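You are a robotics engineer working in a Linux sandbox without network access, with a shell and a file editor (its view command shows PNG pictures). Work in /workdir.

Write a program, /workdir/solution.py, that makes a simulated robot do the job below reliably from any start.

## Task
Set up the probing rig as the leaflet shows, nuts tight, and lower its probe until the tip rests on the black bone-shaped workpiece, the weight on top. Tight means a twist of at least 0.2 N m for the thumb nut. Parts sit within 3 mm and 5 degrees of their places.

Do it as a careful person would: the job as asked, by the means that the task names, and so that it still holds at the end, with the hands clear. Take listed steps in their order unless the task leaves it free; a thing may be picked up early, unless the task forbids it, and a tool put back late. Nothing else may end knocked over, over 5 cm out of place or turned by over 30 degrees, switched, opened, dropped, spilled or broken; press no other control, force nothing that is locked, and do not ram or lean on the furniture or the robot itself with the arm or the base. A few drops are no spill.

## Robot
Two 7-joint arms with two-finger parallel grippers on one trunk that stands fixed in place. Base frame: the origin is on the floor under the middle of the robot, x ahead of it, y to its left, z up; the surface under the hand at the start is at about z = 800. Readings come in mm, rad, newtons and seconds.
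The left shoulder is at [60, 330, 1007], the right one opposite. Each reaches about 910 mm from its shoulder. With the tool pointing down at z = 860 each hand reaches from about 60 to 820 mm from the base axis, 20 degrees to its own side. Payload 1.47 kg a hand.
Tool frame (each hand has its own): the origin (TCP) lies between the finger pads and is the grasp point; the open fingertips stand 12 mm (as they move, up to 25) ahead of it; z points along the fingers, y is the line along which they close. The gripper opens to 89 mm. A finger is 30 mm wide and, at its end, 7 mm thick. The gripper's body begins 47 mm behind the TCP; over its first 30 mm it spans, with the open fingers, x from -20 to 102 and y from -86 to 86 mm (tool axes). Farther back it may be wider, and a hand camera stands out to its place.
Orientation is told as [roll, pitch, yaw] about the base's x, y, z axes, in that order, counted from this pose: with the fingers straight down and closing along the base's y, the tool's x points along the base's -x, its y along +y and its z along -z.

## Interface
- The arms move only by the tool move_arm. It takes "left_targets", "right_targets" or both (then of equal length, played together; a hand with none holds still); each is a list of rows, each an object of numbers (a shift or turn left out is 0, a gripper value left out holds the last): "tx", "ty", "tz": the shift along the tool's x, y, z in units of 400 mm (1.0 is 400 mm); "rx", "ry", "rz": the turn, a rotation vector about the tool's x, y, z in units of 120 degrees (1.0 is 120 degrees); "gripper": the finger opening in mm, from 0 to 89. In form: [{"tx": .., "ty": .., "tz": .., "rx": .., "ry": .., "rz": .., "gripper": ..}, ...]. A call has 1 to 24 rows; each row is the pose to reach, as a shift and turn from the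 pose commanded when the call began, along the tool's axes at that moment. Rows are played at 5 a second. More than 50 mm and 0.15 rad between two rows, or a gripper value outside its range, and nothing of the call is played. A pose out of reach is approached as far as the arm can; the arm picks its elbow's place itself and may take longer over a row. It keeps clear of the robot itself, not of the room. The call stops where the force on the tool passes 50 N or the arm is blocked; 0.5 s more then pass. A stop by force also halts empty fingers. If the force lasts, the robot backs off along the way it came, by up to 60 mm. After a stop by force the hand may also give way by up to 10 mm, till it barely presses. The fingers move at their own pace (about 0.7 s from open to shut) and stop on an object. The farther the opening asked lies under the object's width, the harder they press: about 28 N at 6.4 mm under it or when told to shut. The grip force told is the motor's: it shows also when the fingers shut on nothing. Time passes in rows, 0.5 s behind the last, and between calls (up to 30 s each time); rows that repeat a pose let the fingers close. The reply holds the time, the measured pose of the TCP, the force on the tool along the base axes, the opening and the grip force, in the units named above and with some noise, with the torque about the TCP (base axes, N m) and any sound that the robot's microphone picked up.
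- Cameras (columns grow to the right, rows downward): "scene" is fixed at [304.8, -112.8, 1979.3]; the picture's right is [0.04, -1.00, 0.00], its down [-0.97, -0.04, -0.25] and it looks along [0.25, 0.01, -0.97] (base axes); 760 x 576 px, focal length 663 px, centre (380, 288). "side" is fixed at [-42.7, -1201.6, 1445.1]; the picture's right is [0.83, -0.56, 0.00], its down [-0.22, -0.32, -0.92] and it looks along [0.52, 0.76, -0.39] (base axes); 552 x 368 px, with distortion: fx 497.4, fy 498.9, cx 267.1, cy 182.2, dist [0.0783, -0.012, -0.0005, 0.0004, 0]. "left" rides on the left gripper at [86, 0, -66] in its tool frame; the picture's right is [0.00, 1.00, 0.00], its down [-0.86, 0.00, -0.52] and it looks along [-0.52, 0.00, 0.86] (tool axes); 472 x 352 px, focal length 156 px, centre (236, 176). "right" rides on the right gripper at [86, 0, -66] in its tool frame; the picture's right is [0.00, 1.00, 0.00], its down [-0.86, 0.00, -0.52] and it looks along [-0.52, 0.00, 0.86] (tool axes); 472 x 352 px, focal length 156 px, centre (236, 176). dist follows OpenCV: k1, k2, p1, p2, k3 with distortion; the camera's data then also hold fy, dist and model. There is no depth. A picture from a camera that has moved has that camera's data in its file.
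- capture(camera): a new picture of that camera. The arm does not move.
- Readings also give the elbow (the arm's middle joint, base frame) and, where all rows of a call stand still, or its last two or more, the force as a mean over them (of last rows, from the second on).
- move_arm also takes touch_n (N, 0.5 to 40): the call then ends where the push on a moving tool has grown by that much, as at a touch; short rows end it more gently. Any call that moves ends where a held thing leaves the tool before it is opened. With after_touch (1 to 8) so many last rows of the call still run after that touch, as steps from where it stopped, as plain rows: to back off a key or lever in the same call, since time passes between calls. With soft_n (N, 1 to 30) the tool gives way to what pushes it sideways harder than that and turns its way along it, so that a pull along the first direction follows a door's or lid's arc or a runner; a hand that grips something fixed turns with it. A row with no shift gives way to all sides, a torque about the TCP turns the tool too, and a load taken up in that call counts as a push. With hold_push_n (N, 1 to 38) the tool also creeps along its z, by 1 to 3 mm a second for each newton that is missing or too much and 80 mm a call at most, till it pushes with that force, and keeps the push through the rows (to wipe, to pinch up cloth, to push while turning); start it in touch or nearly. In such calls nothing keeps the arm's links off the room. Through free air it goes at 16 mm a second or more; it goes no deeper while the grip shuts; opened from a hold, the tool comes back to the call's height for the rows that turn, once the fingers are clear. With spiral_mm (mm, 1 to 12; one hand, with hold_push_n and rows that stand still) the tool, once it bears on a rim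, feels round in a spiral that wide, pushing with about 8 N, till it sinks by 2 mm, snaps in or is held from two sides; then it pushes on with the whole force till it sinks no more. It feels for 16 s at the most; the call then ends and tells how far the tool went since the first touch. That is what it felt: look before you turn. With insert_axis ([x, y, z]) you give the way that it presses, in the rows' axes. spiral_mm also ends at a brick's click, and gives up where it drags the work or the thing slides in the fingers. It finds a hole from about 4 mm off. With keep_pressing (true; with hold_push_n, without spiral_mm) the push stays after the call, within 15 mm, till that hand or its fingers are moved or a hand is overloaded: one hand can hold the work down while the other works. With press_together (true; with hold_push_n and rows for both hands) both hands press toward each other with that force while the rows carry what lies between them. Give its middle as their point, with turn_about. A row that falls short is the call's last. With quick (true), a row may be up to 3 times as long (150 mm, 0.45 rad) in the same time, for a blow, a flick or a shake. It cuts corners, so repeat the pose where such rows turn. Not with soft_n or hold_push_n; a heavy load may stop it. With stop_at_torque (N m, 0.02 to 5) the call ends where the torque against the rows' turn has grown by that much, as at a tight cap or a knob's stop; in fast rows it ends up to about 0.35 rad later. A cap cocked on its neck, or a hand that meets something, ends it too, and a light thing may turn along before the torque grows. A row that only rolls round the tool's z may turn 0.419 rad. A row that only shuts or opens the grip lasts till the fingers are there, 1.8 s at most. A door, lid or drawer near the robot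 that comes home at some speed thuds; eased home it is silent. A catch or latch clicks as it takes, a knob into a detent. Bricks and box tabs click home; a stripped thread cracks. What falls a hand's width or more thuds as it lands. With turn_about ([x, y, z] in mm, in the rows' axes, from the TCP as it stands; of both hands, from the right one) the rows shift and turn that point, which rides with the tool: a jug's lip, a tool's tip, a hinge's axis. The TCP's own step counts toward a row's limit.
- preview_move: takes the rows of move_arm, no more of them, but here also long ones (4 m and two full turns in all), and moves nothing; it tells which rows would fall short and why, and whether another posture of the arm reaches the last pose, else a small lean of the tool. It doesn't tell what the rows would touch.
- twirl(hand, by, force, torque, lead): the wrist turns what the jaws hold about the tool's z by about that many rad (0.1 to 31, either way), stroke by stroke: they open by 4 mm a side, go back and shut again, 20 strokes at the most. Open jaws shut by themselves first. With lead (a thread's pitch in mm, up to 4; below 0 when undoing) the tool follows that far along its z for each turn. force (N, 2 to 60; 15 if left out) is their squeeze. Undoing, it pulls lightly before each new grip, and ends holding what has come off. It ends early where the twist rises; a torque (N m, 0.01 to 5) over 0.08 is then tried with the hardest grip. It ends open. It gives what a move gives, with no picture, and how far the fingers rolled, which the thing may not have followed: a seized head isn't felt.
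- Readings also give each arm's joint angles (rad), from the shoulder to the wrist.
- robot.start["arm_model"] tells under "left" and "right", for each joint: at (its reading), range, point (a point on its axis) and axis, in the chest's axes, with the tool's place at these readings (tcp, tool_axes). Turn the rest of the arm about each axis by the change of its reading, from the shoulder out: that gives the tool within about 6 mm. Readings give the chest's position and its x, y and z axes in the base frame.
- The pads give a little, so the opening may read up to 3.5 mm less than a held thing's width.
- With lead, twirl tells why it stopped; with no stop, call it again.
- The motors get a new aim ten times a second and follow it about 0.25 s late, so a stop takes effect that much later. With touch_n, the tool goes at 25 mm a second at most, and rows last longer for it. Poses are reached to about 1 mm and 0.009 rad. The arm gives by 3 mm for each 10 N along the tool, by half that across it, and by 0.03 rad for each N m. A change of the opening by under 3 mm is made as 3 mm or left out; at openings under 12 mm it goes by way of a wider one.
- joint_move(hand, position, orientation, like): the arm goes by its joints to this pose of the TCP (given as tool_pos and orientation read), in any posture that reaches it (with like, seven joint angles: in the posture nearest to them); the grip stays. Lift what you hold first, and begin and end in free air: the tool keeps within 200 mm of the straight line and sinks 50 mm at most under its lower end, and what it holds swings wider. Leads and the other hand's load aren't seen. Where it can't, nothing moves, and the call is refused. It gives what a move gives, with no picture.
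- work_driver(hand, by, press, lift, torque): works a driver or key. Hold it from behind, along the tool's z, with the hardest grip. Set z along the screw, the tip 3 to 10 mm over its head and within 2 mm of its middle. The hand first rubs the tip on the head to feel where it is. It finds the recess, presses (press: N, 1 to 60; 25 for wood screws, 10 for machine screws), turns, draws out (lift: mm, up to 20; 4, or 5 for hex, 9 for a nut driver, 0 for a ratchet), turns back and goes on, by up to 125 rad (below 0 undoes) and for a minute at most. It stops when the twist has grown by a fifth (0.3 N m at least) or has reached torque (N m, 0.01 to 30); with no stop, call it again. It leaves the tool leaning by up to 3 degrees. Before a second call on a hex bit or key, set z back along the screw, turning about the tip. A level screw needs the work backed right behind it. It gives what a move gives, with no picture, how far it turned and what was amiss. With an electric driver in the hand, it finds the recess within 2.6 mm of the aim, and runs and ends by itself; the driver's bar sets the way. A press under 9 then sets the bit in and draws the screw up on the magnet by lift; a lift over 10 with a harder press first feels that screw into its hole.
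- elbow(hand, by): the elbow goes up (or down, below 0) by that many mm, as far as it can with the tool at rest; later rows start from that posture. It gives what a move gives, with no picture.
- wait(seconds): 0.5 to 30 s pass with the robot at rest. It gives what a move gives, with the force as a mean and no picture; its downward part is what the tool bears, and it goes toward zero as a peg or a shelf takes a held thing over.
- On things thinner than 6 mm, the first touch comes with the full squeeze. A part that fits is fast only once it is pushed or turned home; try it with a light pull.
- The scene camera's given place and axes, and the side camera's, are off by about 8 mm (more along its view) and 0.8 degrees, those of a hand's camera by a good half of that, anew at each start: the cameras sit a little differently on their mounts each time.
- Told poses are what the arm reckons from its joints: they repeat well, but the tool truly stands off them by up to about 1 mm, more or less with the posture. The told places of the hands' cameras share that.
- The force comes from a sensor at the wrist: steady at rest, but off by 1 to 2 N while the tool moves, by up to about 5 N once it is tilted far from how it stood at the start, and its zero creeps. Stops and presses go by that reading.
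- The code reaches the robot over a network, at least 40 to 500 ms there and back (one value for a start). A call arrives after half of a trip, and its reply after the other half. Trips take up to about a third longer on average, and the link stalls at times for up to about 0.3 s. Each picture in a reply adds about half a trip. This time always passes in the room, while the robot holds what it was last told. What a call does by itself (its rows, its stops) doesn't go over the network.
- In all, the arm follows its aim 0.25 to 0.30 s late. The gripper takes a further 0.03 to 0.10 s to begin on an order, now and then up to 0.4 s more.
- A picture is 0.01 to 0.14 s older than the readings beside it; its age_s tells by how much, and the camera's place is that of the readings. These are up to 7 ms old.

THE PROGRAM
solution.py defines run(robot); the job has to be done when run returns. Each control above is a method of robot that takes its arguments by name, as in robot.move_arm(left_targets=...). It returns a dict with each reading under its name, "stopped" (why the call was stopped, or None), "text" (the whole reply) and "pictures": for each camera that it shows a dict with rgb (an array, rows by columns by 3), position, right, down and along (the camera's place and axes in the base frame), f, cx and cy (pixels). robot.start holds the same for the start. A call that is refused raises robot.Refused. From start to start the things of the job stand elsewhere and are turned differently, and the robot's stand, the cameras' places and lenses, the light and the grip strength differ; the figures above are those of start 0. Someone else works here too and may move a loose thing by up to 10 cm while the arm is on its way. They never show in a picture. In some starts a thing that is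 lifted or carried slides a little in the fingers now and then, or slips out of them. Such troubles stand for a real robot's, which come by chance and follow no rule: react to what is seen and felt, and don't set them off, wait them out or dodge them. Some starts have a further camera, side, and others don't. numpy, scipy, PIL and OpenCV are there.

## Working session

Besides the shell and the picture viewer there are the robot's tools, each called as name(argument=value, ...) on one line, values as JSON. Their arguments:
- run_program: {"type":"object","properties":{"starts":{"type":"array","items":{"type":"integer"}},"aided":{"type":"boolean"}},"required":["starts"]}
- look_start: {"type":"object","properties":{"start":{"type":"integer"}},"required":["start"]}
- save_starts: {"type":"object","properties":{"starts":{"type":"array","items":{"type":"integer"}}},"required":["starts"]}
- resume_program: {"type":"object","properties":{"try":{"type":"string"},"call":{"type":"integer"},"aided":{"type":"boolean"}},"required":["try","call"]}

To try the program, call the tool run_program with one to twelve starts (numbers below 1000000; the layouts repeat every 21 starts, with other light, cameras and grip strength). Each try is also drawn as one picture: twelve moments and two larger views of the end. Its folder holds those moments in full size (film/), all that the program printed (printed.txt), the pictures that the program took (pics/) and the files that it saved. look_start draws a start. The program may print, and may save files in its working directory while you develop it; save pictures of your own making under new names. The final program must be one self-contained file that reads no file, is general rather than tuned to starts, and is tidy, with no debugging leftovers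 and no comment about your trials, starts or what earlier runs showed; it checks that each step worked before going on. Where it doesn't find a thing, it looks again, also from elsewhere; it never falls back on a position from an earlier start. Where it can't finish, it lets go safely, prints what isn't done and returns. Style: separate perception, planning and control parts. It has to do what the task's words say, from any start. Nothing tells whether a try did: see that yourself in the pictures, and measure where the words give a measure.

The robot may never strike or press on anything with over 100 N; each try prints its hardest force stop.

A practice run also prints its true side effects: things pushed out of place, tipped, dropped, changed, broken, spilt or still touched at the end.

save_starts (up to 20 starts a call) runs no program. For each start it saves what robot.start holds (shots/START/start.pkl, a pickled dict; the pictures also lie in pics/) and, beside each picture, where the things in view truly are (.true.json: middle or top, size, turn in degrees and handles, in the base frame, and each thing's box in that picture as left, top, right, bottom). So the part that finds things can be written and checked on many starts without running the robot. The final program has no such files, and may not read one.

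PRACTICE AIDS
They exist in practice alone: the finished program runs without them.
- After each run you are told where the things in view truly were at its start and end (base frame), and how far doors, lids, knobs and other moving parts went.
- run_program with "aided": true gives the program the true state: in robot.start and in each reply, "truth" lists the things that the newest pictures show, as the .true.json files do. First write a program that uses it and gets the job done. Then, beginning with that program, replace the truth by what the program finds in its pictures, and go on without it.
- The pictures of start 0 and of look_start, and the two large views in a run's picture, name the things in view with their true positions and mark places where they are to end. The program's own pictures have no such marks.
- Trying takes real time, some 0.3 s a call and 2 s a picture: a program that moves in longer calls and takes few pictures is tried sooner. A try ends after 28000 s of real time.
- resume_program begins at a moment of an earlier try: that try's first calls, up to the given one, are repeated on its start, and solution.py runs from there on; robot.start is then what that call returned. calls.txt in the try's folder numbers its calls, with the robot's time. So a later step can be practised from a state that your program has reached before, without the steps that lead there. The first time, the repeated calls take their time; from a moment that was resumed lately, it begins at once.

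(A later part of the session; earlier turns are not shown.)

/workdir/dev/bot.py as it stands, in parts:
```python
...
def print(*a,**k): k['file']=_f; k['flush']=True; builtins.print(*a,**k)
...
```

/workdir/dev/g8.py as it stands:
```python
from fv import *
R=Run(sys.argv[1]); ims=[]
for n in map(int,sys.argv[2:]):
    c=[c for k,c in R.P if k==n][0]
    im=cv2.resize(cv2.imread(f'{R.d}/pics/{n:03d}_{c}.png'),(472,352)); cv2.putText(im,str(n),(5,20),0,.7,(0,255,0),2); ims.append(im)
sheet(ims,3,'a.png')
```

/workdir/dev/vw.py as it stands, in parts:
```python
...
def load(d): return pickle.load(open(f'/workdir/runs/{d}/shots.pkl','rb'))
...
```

View /workdir/pics/a.png

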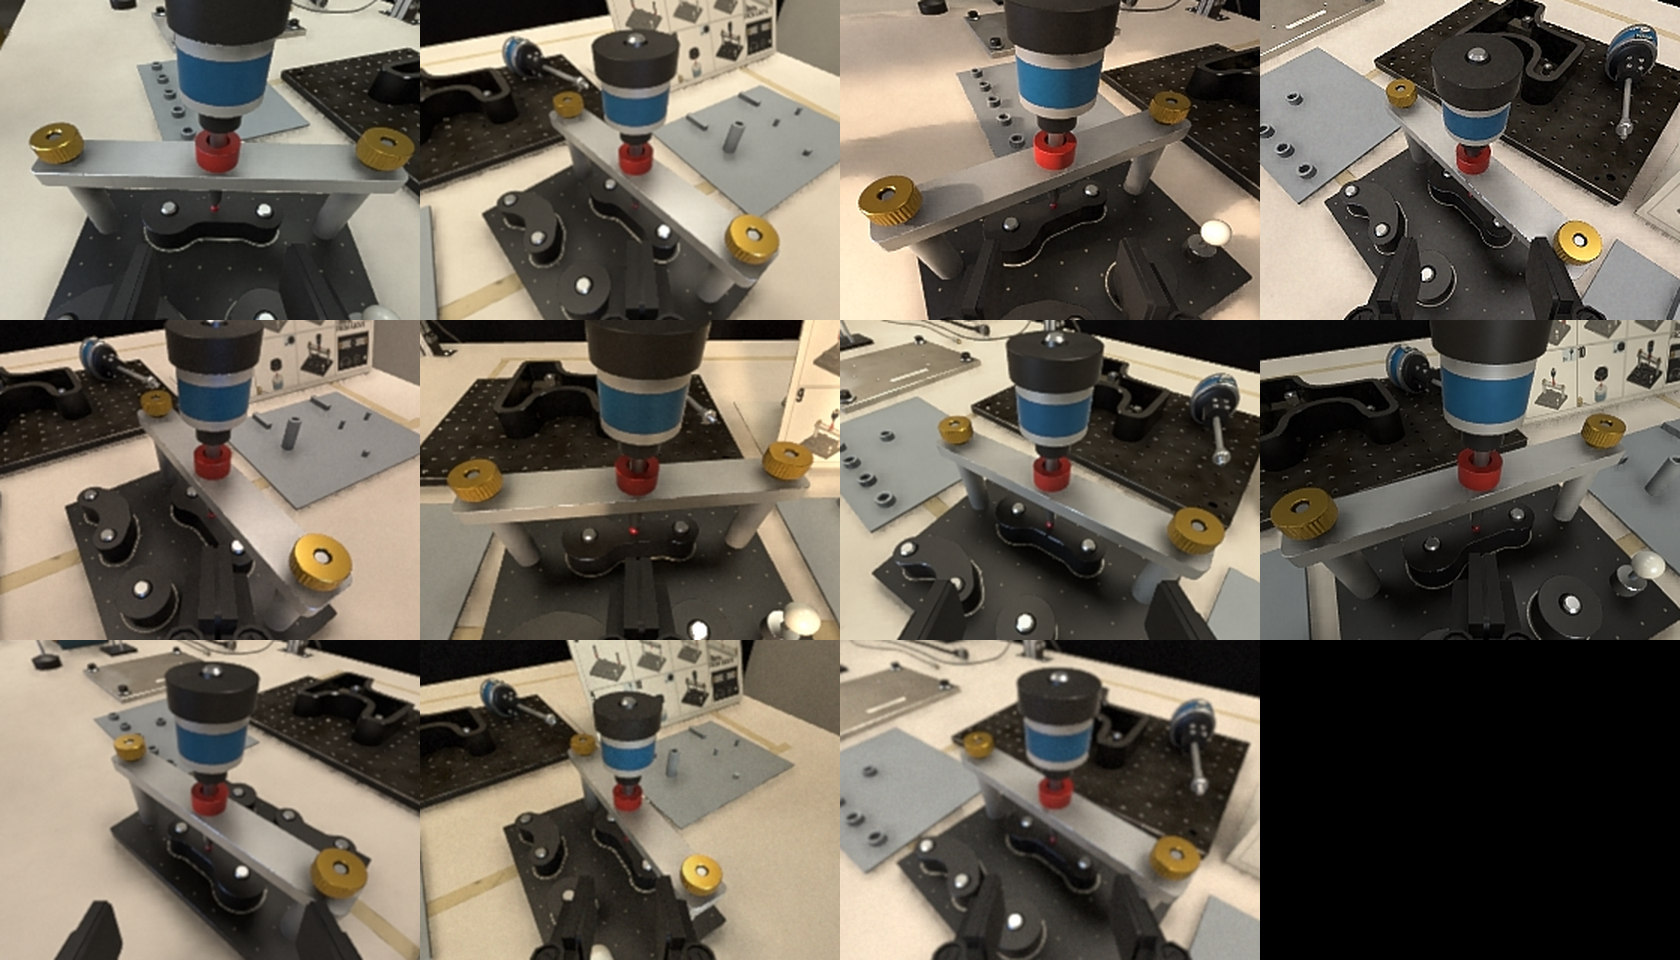

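View /workdir/pics/b.png

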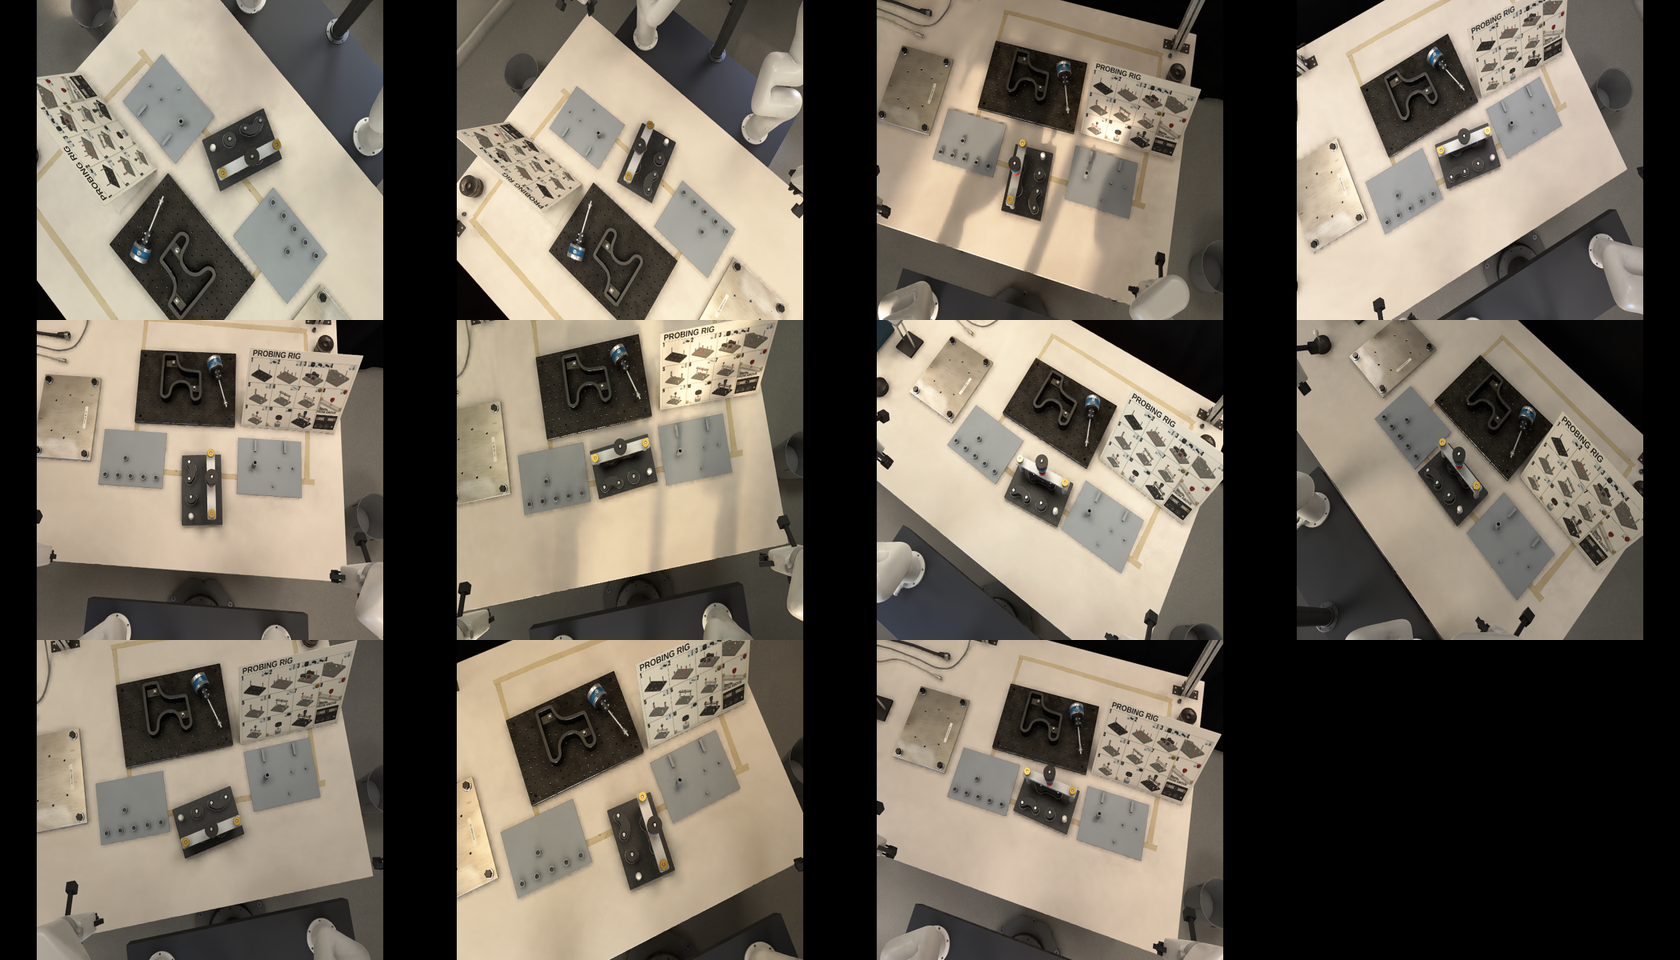

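```bash
cd /workdir && head -5 runs/048_start230/calls.txt | cut -c1-300; grep -n -i "force\|stop" runs/048_start230/calls.txt | cut -c1-260 | grep -v "touch_n\|stop_at" | head -20; ls runs/048_start230/pics | head; sed -n 1,60p dev/fv.py
```

```text
1 3.0 s joint_move
2 5.9 s joint_move
3 6.1 s capture
4 9.2 s joint_move
5 10.6 s joint_move
000_left.json
000_left.png
000_right.json
000_right.png
000_scene.json
000_scene.png
000_side.json
000_side.png
004_scene.json
004_scene.png
"""Rebuilds views and a world from the pictures of a run of the final build."""
from dv import *
import json
class Run:
    def __init__(s,run):
        s.d=rd(run); s.P=sorted((int(os.path.basename(f).split('_')[0]),f.split('_')[-1][:-5]) for f in glob.glob(s.d+'/pics/*.json'))
        s.T={int(l.split()[0]):float(l.split()[1]) for l in open(s.d+'/calls.txt')}
        s.seat={}; s.mount=pose([86,0,-66],rotation_from_axes([[0,1,0],unit(np.array([-.857,0,-.515])),unit(np.array([-.515,0,.857]))]))
    def pic(s,n,cam):
        p=json.load(open(f'{s.d}/pics/{n:03d}_{cam}.json')); p['rgb']=cv2.imread(f'{s.d}/pics/{n:03d}_{cam}.png')[...,::-1].copy(); return p
    def view(s,n,opening=88.8):
        cam=[c for k,c in s.P if k==n][0]; p=s.pic(n,cam); told=told_camera(p)
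        v=View(p,told) if cam=='scene' else View(p,told,s.seat.get(cam,np.eye(4)),told@inverse(s.mount),opening)
        v.rgb=p['rgb']; v.n=n; return v
    def views(s,a,b,opening=88.8): return [s.view(n,opening) for n,c in s.P if a<=n<=b and c!='scene']
    def survey(s):
        job=Job.__new__(Job); job.sweeps=0; seq=[(n,c) for n,c in s.P if n>0]
        job.first_scene=s.view(seq.pop(0)[0]); job.world=World(job.first_scene)
        class H:
            def __init__(h,name): h.name=name
            def look_from(h,terrain,target,vantages):
                out=[]
                for _ in vantages:
                    if seq[0][1]==h.name:
                        v=s.view(seq[0][0]); v.correct(h.seat); px,dp=v.project(target)
                        if np.abs(px-v.centre-[0,-30]).max()<22: out.append(v); seq.pop(0)
                return out
        job.hands=[H('left'),H('right')]; job.take_turn=lambda h:h
        for side,h in enumerate(job.hands):
            job.survey_side(side,job.find_base(h)); s.seat[h.name]=h.seat
        job.world.unexplored=[]; job.first_things=job.world.snapshot(); s.next=seq[0]; s.job=job
        return job.world
def found(w): return ' '.join(f'{p.shape.name[:4]} {p.centre.round(0)} t{np.degrees(tilt(p.pose)):.0f} {p.support:.2f};' for p in w.loose)
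```

```bash
cd /workdir && python3 - <<'X'
import json,glob,os
d='runs/048_start230'
calls={int(l.split()[0]):l.strip() for l in open(d+'/calls.txt')}
P=sorted((int(os.path.basename(f).split('_')[0]),f) for f in glob.glob(d+'/pics/*.json'))
for n,f in P:
    if n in calls and (230<float(calls[n].split()[1])<420 or float(calls[n].split()[1])>1900):
        p=json.load(open(f)); print(n,calls[n].split()[1],f.split('_')[-1][:-5],[round(x) for x in p['position']],end=' | ')
print()
print(set(' '.join(l.split()[3:]) for l in calls.values()))
X
```

```text
125 230.5 right [769, -270, 1013] | 131 235.7 right [686, -372, 1080] | 136 244.2 right [574, -269, 1013] | 141 251.8 right [570, -524, 973] | 144 256.1 right [699, -402, 974] | 149 265.9 right [761, -503, 1013] | 153 271.1 right [779, -362, 949] | 156 275.1 right [798, -367, 945] | 161 284.2 right [776, -344, 948] | 168 294.6 right [546, -392, 945] | 171 300.3 right [577, -382, 942] | 175 304.6 right [549, -366, 946] | 179 310.9 left [636, 445, 936] | 182 315.5 left [650, 486, 937] | 186 319.2 left [618, 513, 936] | 191 327.2 left [637, 163, 961] | 194 331.0 left [637, 162, 926] | 204 348.3 left [638, -4, 957] | 208 353.6 left [638, -4, 932] | 214 364.3 left [639, -2, 932] | 217 367.3 left [639, -2, 966] | 224 375.2 left [635, 325, 997] | 227 381.5 left [635, 326, 962] | 237 395.2 left [762, -63, 988] | 240 398.7 left [762, -63, 963] | 247 406.6 left [762, -63, 961] | 250 410.3 left [762, -63, 996] | 255 419.8 left [720, 189, 980] | 1178 1957.8 right [618, -383, 932] | 1181 1961.3 right [618, -382, 896] | 1191 1973.7 right [666, -89, 1022] | 1194 1979.2 right [666, -90, 996] | 1204 1994.0 right [668, -88, 978] | 1207 1997.9 right [669, -88, 1013] | 1212 2003.2 right [715, -201, 1111] | 1215 2006.5 right [715, -200, 1076]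 | 1224 2024.2 right [744, 42, 1175] | 1227 2026.6 right [744, 42, 1151] | 1242 2056.0 right [740, 40, 1117] | 1245 2059.9 right [740, 40, 1152] | 1250 2065.9 right [590, 73, 1008] | 1257 2075.6 right [570, -54, 1028] | 1263 2084.8 right [685, -124, 1074] | 1265 2088.6 scene [173, -306, 2271] | 1269 2093.2 right [472, -357, 998] | 1272 2096.4 right [482, -306, 1034] | 1275 2100.9 right [565, -311, 1022] | 1278 2107.8 right [483, -322, 1034] | 1281 2111.4 right [469, -272, 999] | 1289 2121.1 left [522, -355, 973] | 1292 2126.4 left [522, -355, 937] | 1306 2148.3 right [476, -350, 998] | 1309 2152.4 right [486, -299, 1034] | 1312 2166.2 right [570, -303, 1021] | 1315 2178.7 right [487, -315, 1035] | 1318 2182.4 right [473, -265, 999] | 1323 2189.0 right [546, -308, 971] | 1326 2194.7 right [547, -307, 936] | 1336 2208.2 right [742, 42, 1156] | 1339 2212.6 right [742, 42, 1132] | 1347 2239.7 right [742, 41, 1110] | 1350 2243.6 right [742, 41, 1145] | 1355 2250.3 right [590, 73, 1008] | 1361 2258.3 right [570, -54, 1028] | 1367 2266.4 right [684, -150, 1048] | 1373 2274.9 left [748, -19, 1110] | 1389 2297.2 left [679, 179, 1048] | 1395 2306.5 left [588, 68, 1009] | 1402 2314.5 left [574, -60, 1029] | 1407 2322.6 left [749, -21, 1110] | 
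{'move_arm', 'wait', 'capture', 'joint_move'}
```

```bash
cd /workdir && python3 - <<'X'
import json,glob,os
d='runs/048_start230'
calls={int(l.split()[0]):l.strip() for l in open(d+'/calls.txt')}
P=sorted((int(os.path.basename(f).split('_')[0]),f) for f in glob.glob(d+'/pics/*.json'))
for n,f in P:
    if n in calls and (780<float(calls[n].split()[1])<1900):
        p=json.load(open(f)); print(n,int(float(calls[n].split()[1])),f.split('_')[-1][0],*[round(x) for x in p['position']],end=' | ')
X
```

```text
513 825 r 658 -59 1006 | 516 831 r 640 20 1022 | 519 835 r 676 33 1050 | 522 839 r 656 41 1022 | 525 844 r 586 63 1006 | 532 854 r 697 -275 1048 | 535 856 r 697 -274 1013 | 544 878 r 734 131 1122 | 547 889 r 734 131 1097 | 559 909 r 736 133 1026 | 562 912 r 736 133 1061 | 568 919 r 678 -432 1025 | 571 922 r 679 -431 990 | 580 953 r 757 -67 1117 | 583 959 r 757 -66 1093 | 592 970 r 758 -67 1003 | 595 973 r 758 -67 1038 | 610 1003 r 765 -414 1005 | 613 1007 r 744 -360 1041 | 616 1012 r 782 -371 1039 | 619 1018 r 743 -377 1041 | 622 1023 r 770 -326 1005 | 637 1042 r 767 -422 1005 | 640 1052 r 746 -369 1041 | 643 1056 r 784 -380 1039 | 646 1059 r 746 -386 1040 | 649 1061 r 773 -335 1005 | 653 1070 r 774 -507 942 | 656 1074 r 793 -480 942 | 659 1076 r 786 -449 941 | 664 1083 r 763 -408 976 | 667 1086 r 763 -408 942 | 679 1120 r 752 -176 1032 | 682 1126 r 761 -202 1035 | 685 1132 r 800 -204 1033 | 688 1135 r 764 -218 1035 | 691 1139 r 764 -246 1032 | 696 1144 r 752 -148 1044 | 700 1148 r 767 -110 970 | 703 1161 r 766 -103 970 | 709 1167 r 705 -230 968 | 713 1175 r 743 -141 1016 | 716 1180 r 703 -99 1053 | 719 1183 r 742 -94 1051 | 722 1187 r 724 -83 1021 | 725 1196 r 715 -58 1017 | 742 1233 r 655 -225 1015 | 745 1237 r 656 -129 1034 | 748 1239 r 737 -112 1021 | 751 1244 r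 679 -107 1063 | 755 1251 r 614 -78 988 | 760 1256 r 726 -152 1044 | 764 1265 r 760 -119 1000 | 768 1269 r 713 -80 998 | 773 1277 r 675 -120 938 | 776 1280 r 674 -120 903 | 801 1317 l 414 33 966 | 804 1322 l 414 33 931 | 813 1340 l 688 -45 1077 | 816 1350 l 692 -47 1052 | 822 1366 l 692 -46 1021 | 825 1373 l 693 -46 1056 | 830 1387 l 619 -264 970 | 833 1394 l 620 -264 936 | 842 1414 l 774 95 1072 | 845 1418 l 774 95 1047 | 856 1433 l 773 95 1038 | 859 1439 l 773 95 1074 | 863 1444 l 789 91 1042 | 948 1575 r 709 -104 1047 | 955 1584 r 690 -239 1005 | 960 1590 r 653 -162 1033 | 965 1596 r 783 -176 1056 | 968 1602 r 692 -206 1110 | 971 1605 r 682 -135 1064 | 976 1617 r 708 -105 1047 | 984 1625 r 688 -241 1005 | 989 1632 r 650 -163 1034 | 994 1638 r 770 -149 1056 | 997 1645 r 690 -207 1110 | 1000 1648 r 627 -99 1085 | 1004 1656 r 708 -105 1048 | 1012 1674 r 689 -241 1006 | 1017 1680 r 651 -163 1034 | 1022 1687 r 771 -149 1056 | 1025 1691 r 691 -207 1110 | 1028 1695 r 628 -99 1085 | 1033 1702 r 709 -104 1047 | 1041 1721 r 688 -240 1005 | 1046 1736 r 650 -163 1034 | 1051 1748 r 771 -150 1056 | 1054 1758 r 691 -207 1110 | 1057 1764 r 627 -99 1085 | 1062 1780 r 737 -229 1080 | 1065 1786 r 736 -228 962 | 1077 1805 r 665 -98 1099 | 1080 1808 r 664 -98 1074 | 1087 1819 r 665 -98 1064 | 1090 1823 r 665 -97 1098 | 1096 1830 r 772 -63 1043 | 
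```

```bash
cd /workdir/dev && python3 g8.py 048_start230 664 667 679 685 700 703 709 725 773 830 948 960 1004 1033 1062 && sed -n '665,680p;700,712p;945,958p' ../runs/048_start230/calls.txt | tr '\n' ';'
```

```text
665 1083.2 s capture;666 1085.3 s joint_move;667 1086.5 s wait;668 1086.6 s capture;669 1088.2 s joint_move;670 1089.3 s wait;671 1089.5 s capture;672 1101.4 s move_arm;673 1103.4 s joint_move;674 1104.5 s joint_move;675 1106.0 s move_arm;676 1109.0 s move_arm;677 1110.0 s move_arm;678 1115.3 s move_arm;679 1120.6 s move_arm;680 1122.1 s move_arm;700 1148.8 s capture;701 1157.1 s joint_move;702 1159.9 s joint_move;703 1161.0 s joint_move;704 1162.2 s wait;705 1162.3 s capture;706 1165.0 s joint_move;707 1166.1 s joint_move;708 1167.3 s wait;709 1167.4 s capture;710 1170.0 s joint_move;711 1171.2 s wait;712 1171.3 s capture;945 1567.9 s move_arm;946 1569.8 s joint_move;947 1573.2 s joint_move;948 1575.9 s joint_move;949 1577.1 s joint_move;950 1578.2 s wait;951 1578.4 s capture;952 1579.7 s joint_move;953 1582.0 s joint_move;954 1583.0 s joint_move;955 1584.2 s wait;956 1584.3 s capture;957 1585.5 s joint_move;958 1588.5 s joint_move;
```

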